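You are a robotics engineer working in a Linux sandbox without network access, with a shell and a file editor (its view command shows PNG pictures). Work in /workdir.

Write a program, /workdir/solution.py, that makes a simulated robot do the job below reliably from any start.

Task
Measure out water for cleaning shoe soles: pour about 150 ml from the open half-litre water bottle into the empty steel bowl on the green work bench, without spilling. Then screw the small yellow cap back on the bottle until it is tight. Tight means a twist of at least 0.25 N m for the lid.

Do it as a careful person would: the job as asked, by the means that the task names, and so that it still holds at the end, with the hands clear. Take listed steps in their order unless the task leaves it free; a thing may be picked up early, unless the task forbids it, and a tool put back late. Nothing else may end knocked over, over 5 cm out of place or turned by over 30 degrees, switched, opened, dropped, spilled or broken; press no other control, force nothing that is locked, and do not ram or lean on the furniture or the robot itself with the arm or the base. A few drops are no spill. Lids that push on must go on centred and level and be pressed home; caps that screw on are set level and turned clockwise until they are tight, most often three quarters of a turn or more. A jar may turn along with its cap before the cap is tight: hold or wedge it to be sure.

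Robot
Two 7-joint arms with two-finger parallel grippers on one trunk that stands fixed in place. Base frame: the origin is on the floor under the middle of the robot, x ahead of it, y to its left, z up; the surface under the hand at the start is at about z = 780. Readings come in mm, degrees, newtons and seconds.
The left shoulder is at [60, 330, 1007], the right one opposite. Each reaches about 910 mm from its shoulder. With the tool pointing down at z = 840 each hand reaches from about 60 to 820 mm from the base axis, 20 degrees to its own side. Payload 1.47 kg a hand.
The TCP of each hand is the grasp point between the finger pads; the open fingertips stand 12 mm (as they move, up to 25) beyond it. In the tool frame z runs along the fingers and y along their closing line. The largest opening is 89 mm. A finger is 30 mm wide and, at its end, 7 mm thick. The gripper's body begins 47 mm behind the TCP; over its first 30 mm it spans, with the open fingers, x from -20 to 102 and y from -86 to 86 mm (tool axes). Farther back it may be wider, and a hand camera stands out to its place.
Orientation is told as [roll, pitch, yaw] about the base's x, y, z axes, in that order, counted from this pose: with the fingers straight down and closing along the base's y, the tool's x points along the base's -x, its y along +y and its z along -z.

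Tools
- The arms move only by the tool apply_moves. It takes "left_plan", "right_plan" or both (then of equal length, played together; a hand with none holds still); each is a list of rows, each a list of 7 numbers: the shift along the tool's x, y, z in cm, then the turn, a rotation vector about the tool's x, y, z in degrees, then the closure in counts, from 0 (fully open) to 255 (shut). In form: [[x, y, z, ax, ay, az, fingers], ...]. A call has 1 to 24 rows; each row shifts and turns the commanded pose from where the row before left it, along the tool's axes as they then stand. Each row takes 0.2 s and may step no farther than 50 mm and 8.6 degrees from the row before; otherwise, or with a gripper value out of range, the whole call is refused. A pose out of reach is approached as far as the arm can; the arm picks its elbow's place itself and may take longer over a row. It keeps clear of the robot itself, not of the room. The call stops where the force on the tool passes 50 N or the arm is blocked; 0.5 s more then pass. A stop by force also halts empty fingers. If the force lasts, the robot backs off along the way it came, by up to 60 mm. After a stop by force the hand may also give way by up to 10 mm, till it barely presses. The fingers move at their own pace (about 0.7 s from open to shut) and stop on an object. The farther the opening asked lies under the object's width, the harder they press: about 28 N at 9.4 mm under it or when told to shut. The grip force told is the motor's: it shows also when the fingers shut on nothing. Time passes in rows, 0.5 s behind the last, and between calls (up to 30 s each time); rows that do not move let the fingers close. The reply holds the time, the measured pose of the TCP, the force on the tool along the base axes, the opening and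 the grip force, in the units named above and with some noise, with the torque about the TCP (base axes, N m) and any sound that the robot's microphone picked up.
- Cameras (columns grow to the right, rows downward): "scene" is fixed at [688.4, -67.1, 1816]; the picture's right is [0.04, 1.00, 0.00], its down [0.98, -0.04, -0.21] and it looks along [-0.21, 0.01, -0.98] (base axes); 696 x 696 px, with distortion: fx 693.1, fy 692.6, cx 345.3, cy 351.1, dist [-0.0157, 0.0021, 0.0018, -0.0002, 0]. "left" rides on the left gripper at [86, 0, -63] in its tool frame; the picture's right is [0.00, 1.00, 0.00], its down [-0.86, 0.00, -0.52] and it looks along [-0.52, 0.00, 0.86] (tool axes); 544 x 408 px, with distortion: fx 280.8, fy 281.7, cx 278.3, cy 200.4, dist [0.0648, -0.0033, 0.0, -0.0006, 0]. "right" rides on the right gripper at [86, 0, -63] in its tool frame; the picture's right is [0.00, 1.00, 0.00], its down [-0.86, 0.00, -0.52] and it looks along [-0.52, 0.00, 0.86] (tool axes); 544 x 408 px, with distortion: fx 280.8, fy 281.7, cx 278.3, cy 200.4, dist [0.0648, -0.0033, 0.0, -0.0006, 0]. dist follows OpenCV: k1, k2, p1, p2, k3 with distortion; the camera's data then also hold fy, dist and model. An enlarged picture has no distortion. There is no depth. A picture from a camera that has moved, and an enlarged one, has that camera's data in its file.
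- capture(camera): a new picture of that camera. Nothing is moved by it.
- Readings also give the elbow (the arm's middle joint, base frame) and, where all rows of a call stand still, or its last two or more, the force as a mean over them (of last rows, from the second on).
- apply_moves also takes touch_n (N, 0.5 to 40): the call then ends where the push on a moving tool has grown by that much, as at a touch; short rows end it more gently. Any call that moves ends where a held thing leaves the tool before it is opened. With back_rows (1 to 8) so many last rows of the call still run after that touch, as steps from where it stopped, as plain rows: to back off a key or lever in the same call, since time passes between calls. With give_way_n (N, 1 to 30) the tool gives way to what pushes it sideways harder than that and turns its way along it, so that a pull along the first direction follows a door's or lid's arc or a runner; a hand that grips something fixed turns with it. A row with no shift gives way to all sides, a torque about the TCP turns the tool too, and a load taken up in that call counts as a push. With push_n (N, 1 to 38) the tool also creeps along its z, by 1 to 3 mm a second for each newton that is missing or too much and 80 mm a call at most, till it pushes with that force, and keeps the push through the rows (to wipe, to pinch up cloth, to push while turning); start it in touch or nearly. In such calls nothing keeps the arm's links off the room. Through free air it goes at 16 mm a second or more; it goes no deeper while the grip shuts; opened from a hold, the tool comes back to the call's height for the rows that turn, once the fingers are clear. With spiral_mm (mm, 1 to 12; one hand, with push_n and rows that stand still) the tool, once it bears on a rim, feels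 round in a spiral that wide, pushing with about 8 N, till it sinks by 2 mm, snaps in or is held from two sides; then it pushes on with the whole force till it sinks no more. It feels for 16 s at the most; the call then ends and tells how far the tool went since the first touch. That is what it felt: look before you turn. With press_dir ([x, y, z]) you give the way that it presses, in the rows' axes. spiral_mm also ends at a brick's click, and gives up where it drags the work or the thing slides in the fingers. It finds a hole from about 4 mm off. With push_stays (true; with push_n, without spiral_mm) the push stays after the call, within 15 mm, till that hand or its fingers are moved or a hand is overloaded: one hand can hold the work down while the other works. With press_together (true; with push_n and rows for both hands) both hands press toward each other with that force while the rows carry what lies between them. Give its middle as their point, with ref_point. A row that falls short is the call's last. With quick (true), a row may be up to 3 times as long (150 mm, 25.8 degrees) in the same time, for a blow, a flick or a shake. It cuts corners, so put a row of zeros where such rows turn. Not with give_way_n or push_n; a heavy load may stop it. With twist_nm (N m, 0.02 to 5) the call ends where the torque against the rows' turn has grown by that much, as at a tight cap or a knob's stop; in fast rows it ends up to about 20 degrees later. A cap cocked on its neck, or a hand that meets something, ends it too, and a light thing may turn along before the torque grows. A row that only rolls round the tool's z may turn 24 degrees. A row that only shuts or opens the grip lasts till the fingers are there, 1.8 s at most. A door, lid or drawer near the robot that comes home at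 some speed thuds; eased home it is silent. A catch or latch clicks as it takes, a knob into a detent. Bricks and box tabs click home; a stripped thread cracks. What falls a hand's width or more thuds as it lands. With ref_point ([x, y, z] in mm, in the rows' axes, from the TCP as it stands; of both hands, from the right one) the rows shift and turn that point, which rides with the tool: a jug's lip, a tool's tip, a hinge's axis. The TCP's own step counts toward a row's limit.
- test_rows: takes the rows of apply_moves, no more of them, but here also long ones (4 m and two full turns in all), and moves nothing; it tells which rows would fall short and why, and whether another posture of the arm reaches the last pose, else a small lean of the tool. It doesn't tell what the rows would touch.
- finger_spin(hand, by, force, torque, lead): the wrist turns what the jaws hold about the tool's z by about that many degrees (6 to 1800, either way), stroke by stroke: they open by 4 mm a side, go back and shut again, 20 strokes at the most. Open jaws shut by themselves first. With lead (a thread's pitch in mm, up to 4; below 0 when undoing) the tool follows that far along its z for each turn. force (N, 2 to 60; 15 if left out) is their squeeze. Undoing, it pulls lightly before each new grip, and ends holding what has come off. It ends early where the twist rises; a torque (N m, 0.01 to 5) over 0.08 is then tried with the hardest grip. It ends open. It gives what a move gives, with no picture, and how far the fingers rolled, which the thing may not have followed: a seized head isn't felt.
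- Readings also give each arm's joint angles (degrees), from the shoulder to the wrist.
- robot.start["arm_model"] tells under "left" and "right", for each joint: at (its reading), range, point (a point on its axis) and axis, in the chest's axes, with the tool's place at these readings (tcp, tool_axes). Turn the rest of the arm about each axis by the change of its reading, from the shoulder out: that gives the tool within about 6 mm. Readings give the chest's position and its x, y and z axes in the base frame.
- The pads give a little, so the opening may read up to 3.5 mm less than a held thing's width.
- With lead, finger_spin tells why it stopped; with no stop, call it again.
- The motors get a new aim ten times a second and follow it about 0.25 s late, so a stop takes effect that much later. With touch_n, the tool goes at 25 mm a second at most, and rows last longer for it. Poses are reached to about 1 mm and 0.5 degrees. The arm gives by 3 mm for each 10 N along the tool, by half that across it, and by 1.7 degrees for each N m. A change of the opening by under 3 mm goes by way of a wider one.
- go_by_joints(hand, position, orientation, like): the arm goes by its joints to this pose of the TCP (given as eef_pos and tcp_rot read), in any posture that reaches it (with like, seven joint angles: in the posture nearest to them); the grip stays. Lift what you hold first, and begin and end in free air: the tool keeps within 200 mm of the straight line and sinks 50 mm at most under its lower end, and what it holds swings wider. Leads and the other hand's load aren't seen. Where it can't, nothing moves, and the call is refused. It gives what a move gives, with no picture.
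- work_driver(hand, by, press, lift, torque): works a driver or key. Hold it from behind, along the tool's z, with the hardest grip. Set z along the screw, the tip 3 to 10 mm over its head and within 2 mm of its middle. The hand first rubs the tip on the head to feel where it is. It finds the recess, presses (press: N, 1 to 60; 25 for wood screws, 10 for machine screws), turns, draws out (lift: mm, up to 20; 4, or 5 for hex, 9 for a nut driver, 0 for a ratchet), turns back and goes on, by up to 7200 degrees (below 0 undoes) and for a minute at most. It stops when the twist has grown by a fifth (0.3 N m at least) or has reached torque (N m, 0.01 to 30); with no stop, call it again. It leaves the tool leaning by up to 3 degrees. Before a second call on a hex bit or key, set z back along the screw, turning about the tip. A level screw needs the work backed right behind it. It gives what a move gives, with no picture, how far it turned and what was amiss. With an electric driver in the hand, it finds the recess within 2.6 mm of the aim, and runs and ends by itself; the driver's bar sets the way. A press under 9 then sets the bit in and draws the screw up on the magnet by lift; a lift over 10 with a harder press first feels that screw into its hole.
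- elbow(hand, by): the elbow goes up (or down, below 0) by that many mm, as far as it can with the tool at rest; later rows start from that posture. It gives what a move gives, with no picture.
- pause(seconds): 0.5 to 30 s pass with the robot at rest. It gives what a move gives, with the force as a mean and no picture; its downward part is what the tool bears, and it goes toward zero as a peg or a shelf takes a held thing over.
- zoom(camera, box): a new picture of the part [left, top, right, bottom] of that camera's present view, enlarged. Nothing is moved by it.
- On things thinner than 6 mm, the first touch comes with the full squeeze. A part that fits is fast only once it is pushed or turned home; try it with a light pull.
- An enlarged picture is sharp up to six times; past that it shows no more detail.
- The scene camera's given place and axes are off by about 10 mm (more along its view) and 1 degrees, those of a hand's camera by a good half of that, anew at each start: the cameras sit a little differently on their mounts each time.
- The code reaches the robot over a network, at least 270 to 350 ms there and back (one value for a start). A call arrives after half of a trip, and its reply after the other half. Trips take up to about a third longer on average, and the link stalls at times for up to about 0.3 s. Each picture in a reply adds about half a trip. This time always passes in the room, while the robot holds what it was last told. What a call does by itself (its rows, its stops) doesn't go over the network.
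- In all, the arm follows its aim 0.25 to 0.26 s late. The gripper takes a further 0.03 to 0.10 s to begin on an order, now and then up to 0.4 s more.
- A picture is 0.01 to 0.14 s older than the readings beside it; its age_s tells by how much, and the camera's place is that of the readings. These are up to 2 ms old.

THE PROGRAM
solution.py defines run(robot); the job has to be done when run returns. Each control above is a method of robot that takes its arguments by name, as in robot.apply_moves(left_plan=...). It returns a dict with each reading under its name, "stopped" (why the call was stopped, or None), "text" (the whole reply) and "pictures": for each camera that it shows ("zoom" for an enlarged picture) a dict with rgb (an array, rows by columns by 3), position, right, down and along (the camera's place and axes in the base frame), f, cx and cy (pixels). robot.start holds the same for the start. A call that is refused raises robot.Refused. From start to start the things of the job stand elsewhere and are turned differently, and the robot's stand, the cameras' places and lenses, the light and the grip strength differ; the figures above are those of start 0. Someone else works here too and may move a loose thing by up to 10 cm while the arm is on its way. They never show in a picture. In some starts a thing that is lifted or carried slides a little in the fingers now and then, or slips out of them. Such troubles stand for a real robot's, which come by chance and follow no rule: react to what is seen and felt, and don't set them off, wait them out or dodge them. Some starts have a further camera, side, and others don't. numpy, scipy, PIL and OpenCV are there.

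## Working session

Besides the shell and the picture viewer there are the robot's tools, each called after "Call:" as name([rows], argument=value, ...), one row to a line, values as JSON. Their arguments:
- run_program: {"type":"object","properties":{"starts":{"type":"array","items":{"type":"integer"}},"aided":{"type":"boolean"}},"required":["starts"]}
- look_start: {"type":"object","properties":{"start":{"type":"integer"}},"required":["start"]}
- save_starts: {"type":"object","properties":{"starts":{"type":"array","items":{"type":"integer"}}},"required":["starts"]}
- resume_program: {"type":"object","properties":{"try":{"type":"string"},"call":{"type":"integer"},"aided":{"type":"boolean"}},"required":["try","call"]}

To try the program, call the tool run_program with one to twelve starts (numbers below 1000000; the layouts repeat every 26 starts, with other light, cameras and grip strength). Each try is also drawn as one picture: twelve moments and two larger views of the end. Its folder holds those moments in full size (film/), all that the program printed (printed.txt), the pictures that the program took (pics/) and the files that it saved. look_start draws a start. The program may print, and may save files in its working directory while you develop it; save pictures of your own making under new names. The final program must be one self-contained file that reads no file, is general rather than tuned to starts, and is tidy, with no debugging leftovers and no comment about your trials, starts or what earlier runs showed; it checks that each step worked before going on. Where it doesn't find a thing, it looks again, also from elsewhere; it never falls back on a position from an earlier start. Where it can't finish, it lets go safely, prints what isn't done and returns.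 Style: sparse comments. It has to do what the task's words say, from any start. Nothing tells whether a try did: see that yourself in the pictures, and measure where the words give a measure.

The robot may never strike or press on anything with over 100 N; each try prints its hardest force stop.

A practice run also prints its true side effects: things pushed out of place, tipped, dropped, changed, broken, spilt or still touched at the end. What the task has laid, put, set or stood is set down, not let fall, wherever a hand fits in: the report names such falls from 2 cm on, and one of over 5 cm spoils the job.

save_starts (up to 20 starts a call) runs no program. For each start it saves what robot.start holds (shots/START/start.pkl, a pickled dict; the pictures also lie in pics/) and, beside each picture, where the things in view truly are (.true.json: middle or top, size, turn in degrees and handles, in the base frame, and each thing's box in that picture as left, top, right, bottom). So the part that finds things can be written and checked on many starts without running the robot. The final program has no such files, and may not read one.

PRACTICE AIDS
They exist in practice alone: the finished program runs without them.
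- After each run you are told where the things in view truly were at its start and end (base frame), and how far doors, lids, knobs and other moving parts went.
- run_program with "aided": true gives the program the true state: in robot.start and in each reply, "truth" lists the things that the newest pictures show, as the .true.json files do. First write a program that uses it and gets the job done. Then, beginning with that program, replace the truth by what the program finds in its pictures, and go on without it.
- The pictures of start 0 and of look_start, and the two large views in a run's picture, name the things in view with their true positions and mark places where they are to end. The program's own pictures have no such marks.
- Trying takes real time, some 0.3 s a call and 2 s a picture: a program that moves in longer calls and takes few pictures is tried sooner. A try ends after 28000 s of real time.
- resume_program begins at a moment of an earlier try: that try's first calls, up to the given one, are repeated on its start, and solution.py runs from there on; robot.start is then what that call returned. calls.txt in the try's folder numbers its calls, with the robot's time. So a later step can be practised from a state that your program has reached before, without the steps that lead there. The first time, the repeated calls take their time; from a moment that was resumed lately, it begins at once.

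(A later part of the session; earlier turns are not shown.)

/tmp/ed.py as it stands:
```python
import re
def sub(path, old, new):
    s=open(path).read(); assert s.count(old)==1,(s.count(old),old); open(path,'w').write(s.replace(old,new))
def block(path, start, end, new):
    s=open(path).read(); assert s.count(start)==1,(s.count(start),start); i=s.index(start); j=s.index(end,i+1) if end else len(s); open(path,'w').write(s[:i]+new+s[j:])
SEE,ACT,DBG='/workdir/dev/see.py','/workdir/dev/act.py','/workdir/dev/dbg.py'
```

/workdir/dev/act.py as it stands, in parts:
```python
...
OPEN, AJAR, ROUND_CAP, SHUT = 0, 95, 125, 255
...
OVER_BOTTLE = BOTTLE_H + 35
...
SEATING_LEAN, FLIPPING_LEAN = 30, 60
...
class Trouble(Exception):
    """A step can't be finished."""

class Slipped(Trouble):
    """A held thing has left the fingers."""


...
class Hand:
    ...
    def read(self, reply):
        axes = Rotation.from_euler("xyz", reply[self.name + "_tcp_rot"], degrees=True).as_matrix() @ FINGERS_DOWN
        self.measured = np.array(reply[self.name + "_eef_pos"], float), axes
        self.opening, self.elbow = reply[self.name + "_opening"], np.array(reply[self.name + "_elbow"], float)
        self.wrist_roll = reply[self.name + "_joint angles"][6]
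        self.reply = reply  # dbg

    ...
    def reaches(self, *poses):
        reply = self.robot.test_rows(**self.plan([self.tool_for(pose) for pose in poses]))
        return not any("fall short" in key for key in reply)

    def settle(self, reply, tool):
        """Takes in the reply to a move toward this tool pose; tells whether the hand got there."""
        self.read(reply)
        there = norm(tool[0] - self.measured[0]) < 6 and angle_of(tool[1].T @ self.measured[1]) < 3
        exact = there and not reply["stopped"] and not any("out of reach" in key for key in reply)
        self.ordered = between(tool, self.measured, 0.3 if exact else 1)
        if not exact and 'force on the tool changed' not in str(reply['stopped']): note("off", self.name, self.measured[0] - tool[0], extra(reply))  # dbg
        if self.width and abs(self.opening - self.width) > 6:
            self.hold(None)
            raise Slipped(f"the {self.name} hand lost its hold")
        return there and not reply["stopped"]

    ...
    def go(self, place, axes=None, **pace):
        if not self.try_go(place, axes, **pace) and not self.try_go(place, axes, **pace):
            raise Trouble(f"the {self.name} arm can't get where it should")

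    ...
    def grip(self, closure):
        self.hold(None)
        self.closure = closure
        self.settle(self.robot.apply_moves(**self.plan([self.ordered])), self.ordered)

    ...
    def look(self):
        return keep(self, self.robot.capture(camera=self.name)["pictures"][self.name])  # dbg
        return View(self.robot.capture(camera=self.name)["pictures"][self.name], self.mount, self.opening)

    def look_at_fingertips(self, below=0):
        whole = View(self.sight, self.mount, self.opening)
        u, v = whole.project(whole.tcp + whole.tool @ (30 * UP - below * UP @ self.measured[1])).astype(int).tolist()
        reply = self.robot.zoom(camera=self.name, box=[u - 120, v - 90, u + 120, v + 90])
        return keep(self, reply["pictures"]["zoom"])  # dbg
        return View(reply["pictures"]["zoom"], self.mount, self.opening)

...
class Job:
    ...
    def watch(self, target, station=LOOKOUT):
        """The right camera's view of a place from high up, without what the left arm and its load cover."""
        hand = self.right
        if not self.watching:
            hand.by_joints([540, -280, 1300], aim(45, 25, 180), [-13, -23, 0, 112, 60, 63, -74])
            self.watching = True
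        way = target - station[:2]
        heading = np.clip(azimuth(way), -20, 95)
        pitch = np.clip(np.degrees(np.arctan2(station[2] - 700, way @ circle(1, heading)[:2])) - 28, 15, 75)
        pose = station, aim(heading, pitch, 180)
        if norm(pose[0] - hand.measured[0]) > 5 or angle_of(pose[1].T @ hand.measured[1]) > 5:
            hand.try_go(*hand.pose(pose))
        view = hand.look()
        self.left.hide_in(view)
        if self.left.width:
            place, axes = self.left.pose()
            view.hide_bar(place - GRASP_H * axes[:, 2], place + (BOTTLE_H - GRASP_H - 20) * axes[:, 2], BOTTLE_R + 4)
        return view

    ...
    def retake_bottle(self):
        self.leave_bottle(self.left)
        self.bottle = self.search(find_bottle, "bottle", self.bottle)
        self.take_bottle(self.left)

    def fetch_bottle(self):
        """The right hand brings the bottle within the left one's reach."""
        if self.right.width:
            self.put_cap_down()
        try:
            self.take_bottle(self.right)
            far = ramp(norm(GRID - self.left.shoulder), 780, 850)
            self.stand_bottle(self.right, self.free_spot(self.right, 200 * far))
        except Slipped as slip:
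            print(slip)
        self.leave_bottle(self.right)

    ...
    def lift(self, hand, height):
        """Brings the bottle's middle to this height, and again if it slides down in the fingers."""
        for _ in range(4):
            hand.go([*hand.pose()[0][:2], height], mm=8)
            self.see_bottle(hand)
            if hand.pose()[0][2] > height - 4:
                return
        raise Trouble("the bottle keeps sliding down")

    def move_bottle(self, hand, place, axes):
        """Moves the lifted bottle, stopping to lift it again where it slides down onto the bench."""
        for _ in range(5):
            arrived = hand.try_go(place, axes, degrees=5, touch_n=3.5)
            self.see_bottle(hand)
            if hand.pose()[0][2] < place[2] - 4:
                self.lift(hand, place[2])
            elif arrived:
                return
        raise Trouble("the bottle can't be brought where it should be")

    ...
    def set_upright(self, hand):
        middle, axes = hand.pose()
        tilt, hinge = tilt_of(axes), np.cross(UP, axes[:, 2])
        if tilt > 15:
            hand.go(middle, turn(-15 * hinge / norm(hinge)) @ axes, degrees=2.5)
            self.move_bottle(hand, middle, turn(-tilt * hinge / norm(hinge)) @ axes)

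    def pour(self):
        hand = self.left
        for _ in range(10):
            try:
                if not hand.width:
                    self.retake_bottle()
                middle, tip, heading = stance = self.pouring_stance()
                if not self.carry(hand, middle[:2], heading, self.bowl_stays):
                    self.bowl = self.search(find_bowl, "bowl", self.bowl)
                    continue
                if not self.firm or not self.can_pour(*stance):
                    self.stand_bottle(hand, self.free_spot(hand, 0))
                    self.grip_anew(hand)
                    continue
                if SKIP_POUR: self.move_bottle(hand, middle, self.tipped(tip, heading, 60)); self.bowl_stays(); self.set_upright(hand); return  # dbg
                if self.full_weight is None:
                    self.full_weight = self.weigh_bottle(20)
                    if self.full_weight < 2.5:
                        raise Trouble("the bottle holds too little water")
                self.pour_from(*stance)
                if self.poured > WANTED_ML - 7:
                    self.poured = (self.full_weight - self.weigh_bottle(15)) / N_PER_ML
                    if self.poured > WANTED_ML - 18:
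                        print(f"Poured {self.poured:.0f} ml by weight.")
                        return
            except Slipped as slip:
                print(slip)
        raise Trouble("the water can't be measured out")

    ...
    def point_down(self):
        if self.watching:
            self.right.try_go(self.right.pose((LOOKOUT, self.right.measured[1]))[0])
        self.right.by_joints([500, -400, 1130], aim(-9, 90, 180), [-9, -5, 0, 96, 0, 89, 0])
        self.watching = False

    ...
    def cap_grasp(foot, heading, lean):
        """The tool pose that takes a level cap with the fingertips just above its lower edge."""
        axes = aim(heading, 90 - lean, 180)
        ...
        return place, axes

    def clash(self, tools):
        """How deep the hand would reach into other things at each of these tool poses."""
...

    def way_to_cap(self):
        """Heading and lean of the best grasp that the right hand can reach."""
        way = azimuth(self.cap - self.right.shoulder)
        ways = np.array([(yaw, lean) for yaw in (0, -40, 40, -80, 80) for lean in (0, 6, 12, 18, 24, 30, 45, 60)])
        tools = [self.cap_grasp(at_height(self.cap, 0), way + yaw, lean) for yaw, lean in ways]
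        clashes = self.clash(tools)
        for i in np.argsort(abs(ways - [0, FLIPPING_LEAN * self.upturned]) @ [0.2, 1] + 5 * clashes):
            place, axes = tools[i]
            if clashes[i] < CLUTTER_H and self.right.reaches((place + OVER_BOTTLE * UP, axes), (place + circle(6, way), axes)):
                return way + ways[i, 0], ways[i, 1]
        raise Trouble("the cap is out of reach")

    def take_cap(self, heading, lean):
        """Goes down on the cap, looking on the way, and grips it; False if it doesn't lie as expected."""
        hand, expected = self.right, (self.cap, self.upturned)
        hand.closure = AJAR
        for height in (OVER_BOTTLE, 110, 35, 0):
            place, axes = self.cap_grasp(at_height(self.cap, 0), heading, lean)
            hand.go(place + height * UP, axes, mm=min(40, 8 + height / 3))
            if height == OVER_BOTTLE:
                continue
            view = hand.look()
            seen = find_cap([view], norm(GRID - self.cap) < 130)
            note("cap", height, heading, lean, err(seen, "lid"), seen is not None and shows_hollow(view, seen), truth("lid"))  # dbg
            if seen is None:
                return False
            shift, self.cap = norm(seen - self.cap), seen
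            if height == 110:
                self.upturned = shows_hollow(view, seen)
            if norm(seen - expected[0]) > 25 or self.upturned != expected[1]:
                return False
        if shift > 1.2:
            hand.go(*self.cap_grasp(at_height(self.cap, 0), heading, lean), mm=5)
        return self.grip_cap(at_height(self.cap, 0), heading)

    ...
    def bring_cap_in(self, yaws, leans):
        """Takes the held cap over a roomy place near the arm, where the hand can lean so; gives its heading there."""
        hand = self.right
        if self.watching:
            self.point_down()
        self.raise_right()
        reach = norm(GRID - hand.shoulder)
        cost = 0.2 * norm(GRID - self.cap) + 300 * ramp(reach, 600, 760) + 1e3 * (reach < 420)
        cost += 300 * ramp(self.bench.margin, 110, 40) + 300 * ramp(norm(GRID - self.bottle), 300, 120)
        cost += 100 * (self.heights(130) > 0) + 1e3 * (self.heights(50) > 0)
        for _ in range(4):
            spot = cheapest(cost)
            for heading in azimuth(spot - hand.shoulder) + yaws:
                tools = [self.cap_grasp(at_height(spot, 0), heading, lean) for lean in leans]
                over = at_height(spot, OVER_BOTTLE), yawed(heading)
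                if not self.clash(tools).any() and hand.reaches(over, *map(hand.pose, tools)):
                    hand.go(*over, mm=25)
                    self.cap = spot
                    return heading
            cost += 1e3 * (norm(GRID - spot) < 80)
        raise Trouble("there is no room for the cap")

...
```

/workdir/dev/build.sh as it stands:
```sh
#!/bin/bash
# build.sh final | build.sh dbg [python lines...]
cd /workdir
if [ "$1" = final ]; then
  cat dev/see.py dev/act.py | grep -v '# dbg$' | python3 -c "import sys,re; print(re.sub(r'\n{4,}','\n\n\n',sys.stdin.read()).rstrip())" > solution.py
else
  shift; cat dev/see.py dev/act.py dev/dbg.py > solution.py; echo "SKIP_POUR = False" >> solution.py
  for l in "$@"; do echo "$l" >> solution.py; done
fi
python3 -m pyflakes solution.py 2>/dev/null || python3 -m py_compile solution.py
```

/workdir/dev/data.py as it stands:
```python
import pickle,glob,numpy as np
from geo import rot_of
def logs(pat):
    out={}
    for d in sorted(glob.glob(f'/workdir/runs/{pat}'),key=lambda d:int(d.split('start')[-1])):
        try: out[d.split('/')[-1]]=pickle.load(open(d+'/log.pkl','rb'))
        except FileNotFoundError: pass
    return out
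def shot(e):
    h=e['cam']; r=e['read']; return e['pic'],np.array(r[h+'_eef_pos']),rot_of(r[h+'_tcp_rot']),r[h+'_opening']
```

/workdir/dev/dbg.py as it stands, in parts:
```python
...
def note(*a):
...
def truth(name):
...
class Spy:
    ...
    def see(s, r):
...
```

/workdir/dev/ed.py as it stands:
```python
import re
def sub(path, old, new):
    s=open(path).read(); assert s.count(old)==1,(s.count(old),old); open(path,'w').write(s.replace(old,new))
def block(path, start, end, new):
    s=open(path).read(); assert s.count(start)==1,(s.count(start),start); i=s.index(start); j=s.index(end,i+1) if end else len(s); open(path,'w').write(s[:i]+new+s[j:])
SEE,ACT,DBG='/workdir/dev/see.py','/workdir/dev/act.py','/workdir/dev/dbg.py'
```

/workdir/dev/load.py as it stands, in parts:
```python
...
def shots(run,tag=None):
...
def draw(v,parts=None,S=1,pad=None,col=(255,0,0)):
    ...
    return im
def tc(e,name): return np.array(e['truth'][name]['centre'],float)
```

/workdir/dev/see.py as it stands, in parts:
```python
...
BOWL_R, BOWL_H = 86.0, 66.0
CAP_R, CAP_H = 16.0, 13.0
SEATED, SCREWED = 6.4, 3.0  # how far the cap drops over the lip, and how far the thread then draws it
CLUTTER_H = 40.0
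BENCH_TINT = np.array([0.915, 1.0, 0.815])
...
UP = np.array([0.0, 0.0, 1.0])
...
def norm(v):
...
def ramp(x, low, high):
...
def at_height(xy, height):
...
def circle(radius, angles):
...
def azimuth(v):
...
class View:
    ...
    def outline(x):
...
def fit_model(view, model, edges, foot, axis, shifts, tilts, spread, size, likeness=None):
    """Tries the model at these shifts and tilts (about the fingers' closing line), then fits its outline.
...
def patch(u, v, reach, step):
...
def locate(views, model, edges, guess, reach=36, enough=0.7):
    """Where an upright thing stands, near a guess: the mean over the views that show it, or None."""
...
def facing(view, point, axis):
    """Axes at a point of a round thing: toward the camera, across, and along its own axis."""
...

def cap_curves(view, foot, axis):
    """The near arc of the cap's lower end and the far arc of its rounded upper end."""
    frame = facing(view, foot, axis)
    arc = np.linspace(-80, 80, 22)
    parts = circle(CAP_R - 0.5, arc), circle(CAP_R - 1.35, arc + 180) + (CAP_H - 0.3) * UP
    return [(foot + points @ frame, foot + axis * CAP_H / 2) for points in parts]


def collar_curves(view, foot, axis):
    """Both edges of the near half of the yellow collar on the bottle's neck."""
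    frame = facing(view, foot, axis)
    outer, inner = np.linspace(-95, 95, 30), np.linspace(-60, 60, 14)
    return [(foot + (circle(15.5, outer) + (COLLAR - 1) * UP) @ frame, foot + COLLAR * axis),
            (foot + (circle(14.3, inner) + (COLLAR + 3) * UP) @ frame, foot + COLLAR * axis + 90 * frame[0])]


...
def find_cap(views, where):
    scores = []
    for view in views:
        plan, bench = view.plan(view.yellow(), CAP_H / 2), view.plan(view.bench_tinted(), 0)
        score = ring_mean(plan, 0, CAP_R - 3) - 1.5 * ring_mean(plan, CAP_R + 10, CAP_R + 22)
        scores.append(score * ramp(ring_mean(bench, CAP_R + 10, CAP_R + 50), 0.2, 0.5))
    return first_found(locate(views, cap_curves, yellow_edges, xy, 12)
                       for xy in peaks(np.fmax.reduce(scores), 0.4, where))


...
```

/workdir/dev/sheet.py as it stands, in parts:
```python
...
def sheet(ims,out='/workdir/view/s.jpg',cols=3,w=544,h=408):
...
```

View /workdir/view/s.jpg

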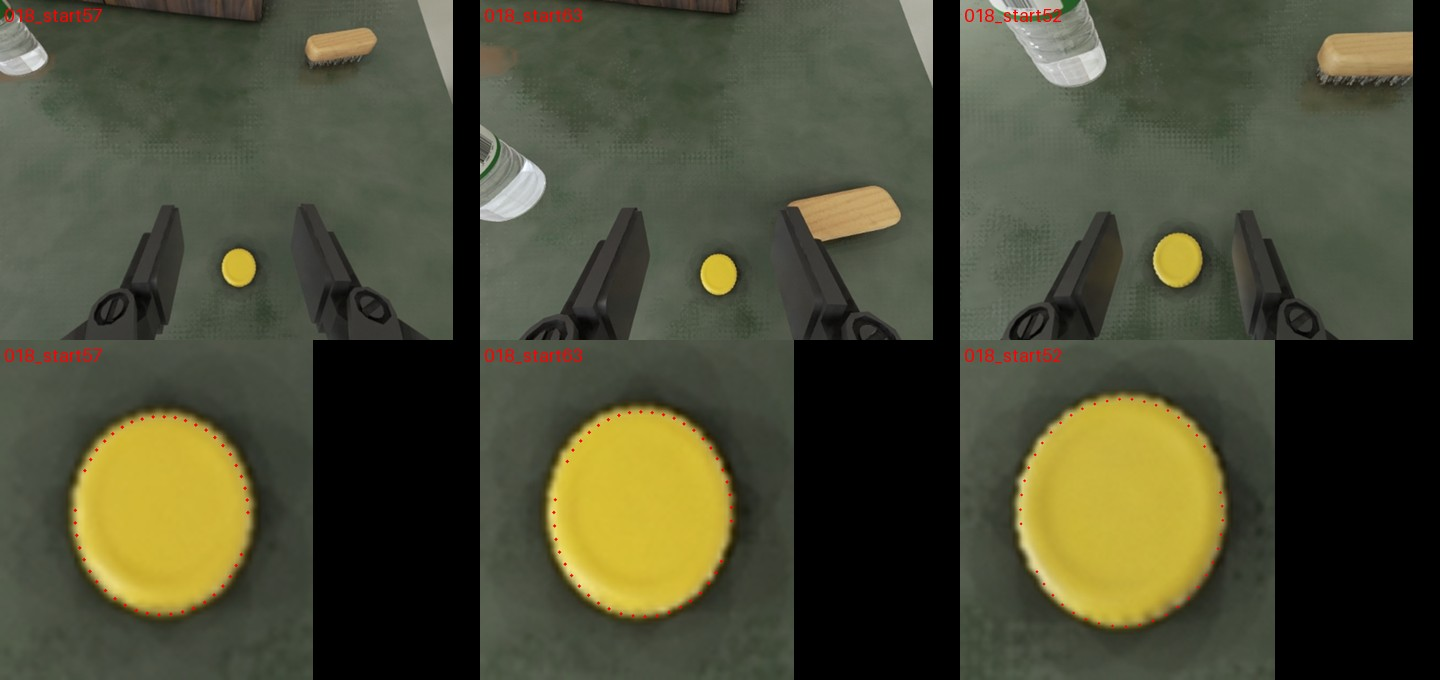

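```bash
cd /workdir; cat > /tmp/e.py <<'E'
import sys; sys.path.insert(0,'/workdir/dev')
from ed import *
block(SEE,'def cap_curves(','def collar_curves(','''def cap_curves(view, foot, axis):
    """The near and the far arc of the cap's outline."""
    frame, curves_seen = facing(view, foot, axis), []
    toward, _, above = frame @ (view.eye - foot)
    for arc in (np.linspace(-80, 80, 22), np.linspace(100, 260, 22)):
        outward = circle(1, arc)
        radius, height = CAP_PROFILE[:, np.argmax(CAP_PROFILE[0] - outward[:, :1] * CAP_PROFILE[1] * toward / above, 1)]
        curves_seen.append((foot + (radius[:, None] * outward + height[:, None] * UP) @ frame, foot + axis * CAP_H / 2))
    return curves_seen


''')
sub(SEE,'CAP_R, CAP_H = 16.0, 13.0\n','CAP_R, CAP_H = 16.0, 13.0\nCAP_PROFILE = np.array([[15.5, 0], [15.8, 10], [14.65, 12.7]]).T  # radii, heights\n')
E
python3 /tmp/e.py; cat > dev/t_cap.py <<'E'
import sys; sys.path.insert(0,'/workdir/dev')
from load import *
S=shots('01[0-9]_*','take_cap'); G=shots('01[3-9]_*','cap_gap')
for prof in ([[15.5,0],[15.5,0.1],[14.65,12.7]],[[15.5,0],[15.8,10],[14.65,12.7]],[[15.5,0],[16,10],[14.65,12.7]],[[15.6,0],[15.9,9],[14.65,12.7]],[[15.5,0],[16,1.5],[16,9.5],[14.65,12.7]]):
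    see.CAP_PROFILE=np.array(prof).T; R={}
    for e in S:
        v=e['v']; t=e['truth']['lid']; p=np.array(t['centre'][:2],float)
        f,_,s=fit_model(v,cap_curves,yellow_edges,at_height(p,0),UP,patch(*np.eye(3)[:2],12,.5),[0],(10,10,.2,.01),.25)
        steep=v.tool[2,2]>-.7; h=v.tool[:2,0]/np.linalg.norm(v.tool[:2,0])
        R.setdefault('up' if t['tilt']>90 else 'steep' if steep else round((v.tcp[2]-807)/35),[]).append([s,(f[:2]-p)@h])
    print(prof)
    for k in R: a=np.array(R[k]); print('  ',k,len(a),'share',a[:,0].min().round(2),a[:,0].mean().round(2),'err',a[:,1].mean().round(2),a[:,1].std().round(2),end=';')
    g=[]
    for e in G:
        v=e['v']; v.clear[:]=1; n=tc(e,'lid')[:2]; c,t=(locate([v],m,yellow_edges,n,6,.5) for m in (collar_rim_curves,cap_top_curves)); g.append(np.nan if c is None or t is None else np.linalg.norm(c-t))
    print('\n  ',np.round(g,1))
E
python3 dev/t_cap.py
```

```text
[[15.5, 0], [15.5, 0.1], [14.65, 12.7]]
   3 36 share 0.73 0.93 err 0.94 0.72;   1 32 share 0.91 0.99 err 0.51 0.37;   0 32 share 0.93 0.98 err 0.31 0.32;   up 3 share 0.89 0.89 err -1.27 0.77;   steep 20 share 0.34 0.61 err 0.48 0.71;
   [0.9 0.7 0.5 0.5 0.4 0.5 0.6 0.6 0.8 0.8 0.6 0.7 0.5 0.5 0.8]
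[[15.5, 0], [15.8, 10], [14.65, 12.7]]
   3 36 share 0.77 0.93 err 1.14 0.7;   1 32 share 0.89 0.96 err 0.58 0.34;   0 32 share 0.91 0.96 err 0.3 0.3;   up 3 share 0.86 0.88 err -1.36 0.57;   steep 20 share 0.52 0.67 err -0.35 0.48;
   [1.  0.7 0.5 0.5 0.4 0.5 0.6 0.5 0.7 0.4 0.7 0.6 0.5 0.5 0.8]
[[15.5, 0], [16, 10], [14.65, 12.7]]
   3 36 share 0.8 0.94 err 1.19 0.72;   1 32 share 0.86 0.94 err 0.62 0.34;   0 32 share 0.89 0.95 err 0.31 0.3;   up 3 share 0.89 0.9 err -1.31 0.64;   steep 20 share 0.7 0.81 err -0.44 0.4;
   [1.  0.7 0.5 0.5 0.4 0.5 0.5 0.5 0.7 0.8 0.6 0.7 0.4 0.5 0.8]
[[15.6, 0], [15.9, 9], [14.65, 12.7]]
   3 36 share 0.73 0.94 err 1.02 0.7;   1 32 share 0.95 0.98 err 0.44 0.37;   0 32 share 0.91 0.97 err 0.22 0.31;   up 3 share 0.89 0.9 err -1.39 0.64;   steep 20 share 0.59 0.69 err -0.34 0.46;
   [1.  0.6 0.4 0.5 0.5 0.5 0.5 0.6 0.8 0.4 0.6 0.7 0.6 0.5 0.8]
[[15.5, 0], [16, 1.5], [16, 9.5], [14.65, 12.7]]
   3 36 share 0.84 0.95 err 1.05 0.7;   1 32 share 0.91 0.97 err 0.42 0.4;   0 32 share 0.89 0.95 err 0.22 0.35;   up 3 share 0.86 0.92 err -1.37 0.79;   steep 20 share 0.75 0.82 err 0.29 0.2;
   [1.  0.7 0.5 0.5 0.4 0.5 0.5 0.5 0.8 0.3 0.7 0.6 0.5 0.5 0.8]
```

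```bash
cd /workdir; cat > /tmp/e.py <<'E'
import sys; sys.path.insert(0,'/workdir/dev')
from ed import *
sub(SEE,'[[15.5, 0], [15.8, 10], [14.65, 12.7]]','[[15.5, 0], [16, 1.5], [16, 9.5], [14.65, 12.7]]')
sub(SEE,'yellow_edges, xy, 12)','yellow_edges, xy, 12, 0.6)')
s=open(SEE).read().replace('curves_seen','arcs'); open(SEE,'w').write(s)
sub(ACT,'''class Slipped(Trouble):
    """A held thing has left the fingers."""''','''class Setback(Trouble):
    """A step went wrong but may be tried again."""''')
s=open(ACT).read().replace('except Slipped as slip:\n            print(slip)','except Setback as setback:\n            print(f"Trying again: {setback}.")').replace('except Slipped as slip:\n                print(slip)','except Setback as setback:\n                print(f"Trying again: {setback}.")').replace('raise Slipped','raise Setback').replace('''raise Trouble(f"the {self.name} arm can't get''','''raise Setback(f"the {self.name} arm can't get''').replace('raise Trouble("the bottle keeps','raise Setback("the bottle keeps').replace('''raise Trouble("the bottle can't be brought''','''raise Setback("the bottle can't be brought'''); open(ACT,'w').write(s)
sub(ACT,'''                if not hand.width:
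                    self.retake_bottle()
                middle,''','''                if not hand.width:
                    self.retake_bottle()
                self.set_upright(hand)
                middle,''')
block(ACT,'''        clashes = self.clash(tools)
''','''        raise Trouble("the cap is out''','''        clashes = self.clash(tools)
        cramped = ramp(norm(np.array([place - 270 * axes[:, 2] for place, axes in tools])[:, :2] - hand.shoulder), 340, 240)
        for i in np.argsort(abs(ways - [0, FLIPPING_LEAN * self.upturned]) @ [0.2, 1] + 5 * clashes + 40 * cramped):
            place, axes = tools[i][0] + circle(8, way), tools[i][1]
            if clashes[i] < CLUTTER_H and hand.reaches((place + OVER_BOTTLE * UP, axes), (place, axes)):
                return way + ways[i, 0], ways[i, 1]
''')
sub(ACT,'''        way = azimuth(self.cap - self.right.shoulder)
        ways = np.array([(yaw, lean) for yaw in (0, -40, 40, -80, 80)''','''        hand = self.right
        way = azimuth(self.cap - hand.shoulder)
        ways = np.array([(yaw, lean) for yaw in (0, 40, -41, 80, -81)''')
sub(ACT,'1e3 * (reach < 420)','1e3 * (reach < 470)')
E
python3 /tmp/e.py; grep -n "Slipped" dev/act.py; dev/build.sh dbg "FLIP_TEST()"
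```

```text
(no output)
```

Call:
run_program(starts=[57,63,52], aided=true)

```text
start 57: the program ran to its end; ended at 547 s after 301 calls; force stops 0; side effects: none; picture: runs/019_start57/film.png
truly, at the start (base frame, mm): water bottle middle [901.0, 124.0, 886.0], turned -45.0 degrees; steel water bowl middle [790.0, 297.0, 813.0], turned 99.0 degrees
truly, at the end (base frame, mm): water bottle middle [903.0, 128.0, 886.0], turned -48.0 degrees; steel water bowl middle [790.0, 297.0, 813.0], turned 99.0 degrees; lid middle [632.0, -290.0, 786.0], turned -38.0 degrees
truly, parts that move: left small cupboard door turns from 0 (shut) to 112 (open) degrees: 0 at the start, 0 to 0 on the way, 0 at the end; middle bench drawer slides from 0 (shut) to 330 (open) mm: 0 at the start, 0 to 0 on the way, 0 at the end; right bench drawer slides from 0 (shut) to 330 (open) mm: 0 at the start, 0 to 0 on the way, 0 at the end; right small cupboard door turns from 0 (shut) to 112 (open) degrees: 0 at the start, 0 to 0 on the way, 0 at the end
Trying again: the right hand lost its hold.
Trying again: the right hand lost its hold.
Trying again: the right hand lost its hold.
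Not done: screwing the cap on, because the cap won't go on.

start 63: the program ran to its end; ended at 540 s after 322 calls; force stops 0; side effects: none; picture: runs/019_start63/film.png
truly, at the start (base frame, mm): water bottle middle [809.0, -50.0, 886.0], turned -109.0 degrees; steel water bowl middle [726.0, 232.0, 813.0], turned 120.0 degrees
truly, at the end (base frame, mm): water bottle middle [816.0, -13.0, 886.0], turned -113.0 degrees; steel water bowl middle [726.0, 232.0, 813.0], turned 120.0 degrees; lid middle [698.0, -367.0, 786.0], turned 9.0 degrees
truly, parts that move: right bench drawer slides from 0 (shut) to 330 (open) mm: 0 at the start, 0 to 0 on the way, 0 at the end; right small cupboard door turns from 0 (shut) to 112 (open) degrees: 0 at the start, 0 to 0 on the way, 0 at the end; left small cupboard door turns from 0 (shut) to 112 (open) degrees: 0 at the start, 0 to 0 on the way, 0 at the end; middle bench drawer slides from 0 (shut) to 330 (open) mm: 0 at the start, 0 to 0 on the way, 0 at the end
Trying again: the right hand lost its hold.
Not done: screwing the cap on, because the cap won't go on.

start 52: the program ran to its end; ended at 566 s after 303 calls; force stops 0; side effects: none; picture: runs/019_start52/film.png
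truly, at the start (base frame, mm): water bottle middle [715.0, -131.0, 886.0], turned 179.0 degrees; steel water bowl middle [362.0, 180.0, 813.0], turned 24.0 degrees; right small cupboard door middle [824.0, -19.0, 1002.0], turned to 0.0 degrees (shut 0.0, open 112.0); lid middle [420.0, -180.0, 786.0], turned -90.0 degrees; left small cupboard door middle [824.0, 259.0, 1002.0], turned to 0.0 degrees (shut 0.0, open 112.0)
truly, at the end (base frame, mm): water bottle middle [547.0, 0.0, 886.0], turned -180.0 degrees; steel water bowl middle [362.0, 180.0, 813.0], turned 24.0 degrees; lid middle [530.0, -299.0, 786.0], turned 112.0 degrees; sole brush middle [646.0, -280.0, 797.0], turned -70.0 degrees; left small cupboard door middle [824.0, 259.0, 1002.0], turned to 0.0 degrees (shut 0.0, open 112.0)
truly, parts that move: right small cupboard door turns from 0 (shut) to 112 (open) degrees: 0 at the start, 0 to 0 on the way, 0 at the end; left small cupboard door turns from 0 (shut) to 112 (open) degrees: 0 at the start, 0 to 0 on the way, 0 at the end
Not done: screwing the cap on, because the cap won't go on.
```

```bash
cd /workdir; for n in 57 63 52; do grep -v "close_in\|mount\|survey\|see_bottle\|search\|carry\|set_down\| cap 35\| cap 110" runs/019_start$n/dbg.txt | cut -c1-170 | head -12; echo; done; grep -B12 -m1 "R \[.*\] 0\.[0-9] " runs/019_start57/trace.txt | sed 's/L \[.*R \[/R [/' | cut -c1-120
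```

```text
79 cap 0 9.54 60 [-0.5  0.3] True ([670.0, -230.0, 786.0], [780.0, 793.0], -90.0, 0) [0.98]
85 off right [ -1.3   0.6 -59.4] {'stopped': 'stopped in row 11 (right hand): the held thing left the tool; the commanded pose is now the measured one'} 
141 cap 0 9.06 60 [-0.1 -0.2] True ([672.0, -232.0, 786.0], [780.0, 793.0], -89.0, 0) [0.95]
148 off right [  0.   -1.3 -13.1] {'stopped': 'stopped in row 14 (right hand): the held thing left the tool; the commanded pose is now the measured one', 'heard': 'thud'}
203 cap 0 8.92 60 [-0.6  0.6] True ([674.0, -234.0, 786.0], [780.0, 793.0], -92.0, 0) [0.95]
220 off right [-0.3 -1.1 44.5] {'stopped': 'stopped in row 11 (right hand): the held thing left the tool; the commanded pose is now the measured one', 'heard': 'thud'} 

114 cap 0 8.56 60 [-0.1 -0.1] True ([770.0, -230.0, 786.0], [780.0, 793.0], -90.0, 0) [0.98]
131 off right [  -0.2    0.  -185.4] {'stopped': 'stopped in row 1 (right hand): the held thing left the tool; the commanded pose is now the measured one'} 

124 cap 0 102.1 60 [-0.4 -0.1] True ([420.0, -180.0, 786.0], [780.0, 793.0], -90.0, 0) [0.84]
151 on side [ 528.1 -277.   809.5] ([529.0, -299.0, 796.0], [777.0, 815.0], -177.0, 90) 
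157 swung [ 531.  -315.5  810.5] ([529.0, -299.0, 796.0], [777.0, 815.0], -177.0, 90) 
172 flipped [ 528.9 -289.6  810.4] ([530.0, -299.0, 786.0], [780.0, 793.0], 112.0, 180) 

62 apply l R [ 500 -400 1130] [0.7 0.5 0.1] 56.1 
63 apply l R [ 500 -400 1130] [-0.2 -0.2 -0.2] 56.1 
68 apply l R [ 500 -400 1130] [-0.6  0.5 -0.1] 56.1 
71 apply r R [ 658 -228 1054] [ 0.3 -0.1  0.3] 56.1 
73 apply r R [ 659 -230  917] [ 0.7 -0.7  0.5] 56.1 
73      [('bottle', [901.0, 124.0, 886.0], 0), ('lid', [670.0, -230.0, 786.0], 0)]
76 apply r R [ 658 -233  843] [-0.5  0.7  0.7] 56.1 
76      [('bottle', [901.0, 124.0, 886.0], 0), ('lid', [670.0, -230.0, 786.0], 0)]
79 apply r R [ 656 -232  808] [ 0.2  0.2 -0.4] 56.1 
79      [('bottle', [901.0, 124.0, 886.0], 0), ('lid', [670.0, -230.0, 786.0], 0)]
81 apply r R [ 656 -232  808] [0.5 0.5 0.9] 31.1 
82 apply r R [ 656 -231  823] [ 0.4  0.3 -0.1] 31.1 
85 apply r R [ 654 -230  997] [-0.4 -0.2  0.4] 0.1 
```

```bash
cd /workdir; grep "cap 110" runs/019_start{52,57,63}/dbg.txt | cut -c1-130 | awk 'NR%4==0' | head; cat >> dev/dbg.py <<'E'
def GRIP_TEST(cases):
    def run(self):
        hand = self.right; self.point_down(); hand.closure = AJAR
        hand.go([620, -230, 1050]); hand.look()
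        for lean, fwd, low in cases:
            cap = np.array(truth("lid")[0][:2]); way = azimuth(cap - hand.shoulder)
            place, axes = self.cap_grasp(at_height(cap, 0), way, lean); place = place + circle(fwd, way) - low * UP
            hand.closure = AJAR
            hand.go(place + 60 * UP, axes); hand.go(place, axes, mm=8); hand.grip(SHUT); out = [hand.opening, hand.reply["right_wrist_force"][2]]
            for h in (0, 15, 60, 20, 60, 20, 60, 5):
                hand.go(place + h * UP, axes, mm=25); hand.look_at_fingertips(); t = truth("lid")
                out.append((np.round((np.array(t[0]) - hand.measured[0]) @ hand.measured[1]).astype(int)[[0, 2]].tolist(), t[3], hand.opening))
                if hand.opening < 25: break
            note(lean, fwd, low, *out)
            hand.grip(AJAR); hand.go(place + 60 * UP, axes); hand.look()
    Job.run = run; Job.let_go = lambda s: None
E
dev/build.sh dbg "GRIP_TEST([(60,0,0),(60,4,0),(60,4,1.5),(60,8,1.5),(52,2,1.5),(45,0,0),(0,0,0)])"
```

```text
runs/019_start52/dbg.txt:242 cap 110 -37.25 60 None False ([530.0, -299.0, 786.0], [780.0, 793.0], 112.0, 180) [0.57]
runs/019_start52/dbg.txt:452 cap 110 -37.47 60 None False ([530.0, -299.0, 786.0], [780.0, 793.0], 112.0, 180) [0.52]
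runs/019_start57/dbg.txt:73 cap 110 9.54 60 [-0.2  0. ] True ([670.0, -230.0, 786.0], [780.0, 793.0], -90.0, 0) [1.0]
runs/019_start57/dbg.txt:324 cap 110 3.85 60 None False ([632.0, -290.0, 786.0], [780.0, 793.0], -38.0, 180) [0.57]
runs/019_start57/dbg.txt:537 cap 110 3.93 60 None False ([632.0, -290.0, 786.0], [780.0, 793.0], -38.0, 180) [0.52]
runs/019_start63/dbg.txt:229 cap 110 -3.18 60 None False ([698.0, -367.0, 786.0], [780.0, 793.0], 9.0, 180) [0.48]
runs/019_start63/dbg.txt:430 cap 110 -3.25 60 None False ([698.0, -367.0, 786.0], [780.0, 793.0], 9.0, 180) [0.48]
```

Call:
run_program(starts=[57], aided=true)

```text
start 57: the program ran to its end; ended at 173 s after 143 calls; force stops 0; side effects: none; picture: runs/020_start57/film.png
truly, at the start (base frame, mm): water bottle middle [901.0, 124.0, 886.0], turned -45.0 degrees; steel water bowl middle [790.0, 297.0, 813.0], turned 99.0 degrees
truly, at the end (base frame, mm): water bottle middle [901.0, 124.0, 886.0], turned -45.0 degrees; steel water bowl middle [790.0, 297.0, 813.0], turned 99.0 degrees; lid middle [710.0, -225.0, 786.0], turned -81.0 degrees; right bench drawer middle [706.0, -137.0, 662.0], slid to 0.0 (shut 0.0, open 330.0); sole brush middle [989.0, -330.0, 797.0], turned -70.0 degrees; right small cupboard door middle [1074.0, -69.0, 1002.0], turned to 0.0 degrees (shut 0.0, open 112.0)
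truly, parts that move: right bench drawer slides from 0 (shut) to 330 (open) mm: 0 at the start, 0 to 0 on the way, 0 at the end; right small cupboard door turns from 0 (shut) to 112 (open) degrees: 0 at the start, 0 to 0 on the way, 0 at the end
```

```bash
cd /workdir; cat runs/020_start57/dbg.txt | cut -c1-260;  cat > /tmp/a.py <<'E'
import sys; sys.path.insert(0,'/workdir/dev')
from load import *; from sheet import sheet
out=[]
for r in ('019_start57','019_start63','019_start52'):
    e=shots(r,'take_cap')[-1]; v=e['v']; out.append((r,draw(v,cap_curves(v,at_height(tc(e,'lid'),0),UP),6,16)))
S=shots('020_start57','run')
for e in S[1:4]: out.append((e['t'],e['v'].rgb.clip(0,255).astype(np.uint8)))
sheet(out,cols=3,w=480,h=340)
E
python3 /tmp/a.py
```

```text
28 off right [  1.3   0.9 -40.6] {'stopped': 'stopped in row 1 (right hand): the held thing left the tool; the commanded pose is now the measured one'} 
29 60 0 0 31.3 -0.9 ([-11, 22], 0, 31.3) ([-12, 22], 0, 31.3) ([-14, 24], 0, 31.3) ([-14, 23], 0, 31.3) ([-13, 24], 1, 31.3) ([-28, 30], 1, 31.3) ([-64, 54], 0, 0.1) 
47 off right [ 0.5 -0.2 -0.1] {'stopped': 'stopped in row 3 (right hand): the held thing left the tool; the commanded pose is now the measured one'} 
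48 60 4 0 31.1 -0.1 ([-12, 18], 0, 31.1) ([-13, 18], 0, 31.1) ([-12, 18], 0, 31.1) ([-15, 57], 0, 0.1) 
73 60 4 1.5 31.7 -0.1 ([-12, 19], 0, 31.7) ([-12, 18], 0, 31.7) ([-12, 19], 0, 31.7) ([-13, 18], 0, 31.7) ([-12, 18], 0, 31.7) ([-11, 19], 0, 31.7) ([-12, 19], 0, 31.7) ([-12, 18], 0, 31.7) 
98 60 8 1.5 31.2 0.2 ([-14, 14], 0, 31.2) ([-14, 14], 0, 31.2) ([-15, 15], 0, 31.2) ([-14, 14], 0, 31.2) ([-14, 15], 0, 31.2) ([-14, 15], 0, 31.2) ([-14, 15], 0, 31.2) ([-14, 15], 0, 31.2) 
117 52 2 1.5 31.6 0.2 ([-10, 20], 0, 31.6) ([-10, 21], 0, 31.6) ([-11, 20], 0, 31.6) ([-10, 20], 0, 31.6) ([-56, 63], 0, 24.3) 
142 45 0 0 31.3 -0.7 ([-11, 23], 0, 31.3) ([-11, 23], 0, 31.3) ([-10, 23], 0, 31.3) ([-11, 23], 0, 31.3) ([-11, 24], 0, 31.3) ([-11, 23], 0, 31.3) ([-11, 24], 0, 31.3) ([-10, 24], 0, 31.3) 
169 0 0 0 31.7 0.1 ([1, 20], 0, 31.7) ([1, 20], 0, 31.7) ([0, 21], 0, 31.7) ([0, 21], 0, 31.7) ([0, 21], 0, 31.7) ([0, 21], 0, 31.7) ([1, 21], 0, 31.7) ([0, 21], 0, 31.7) 
```

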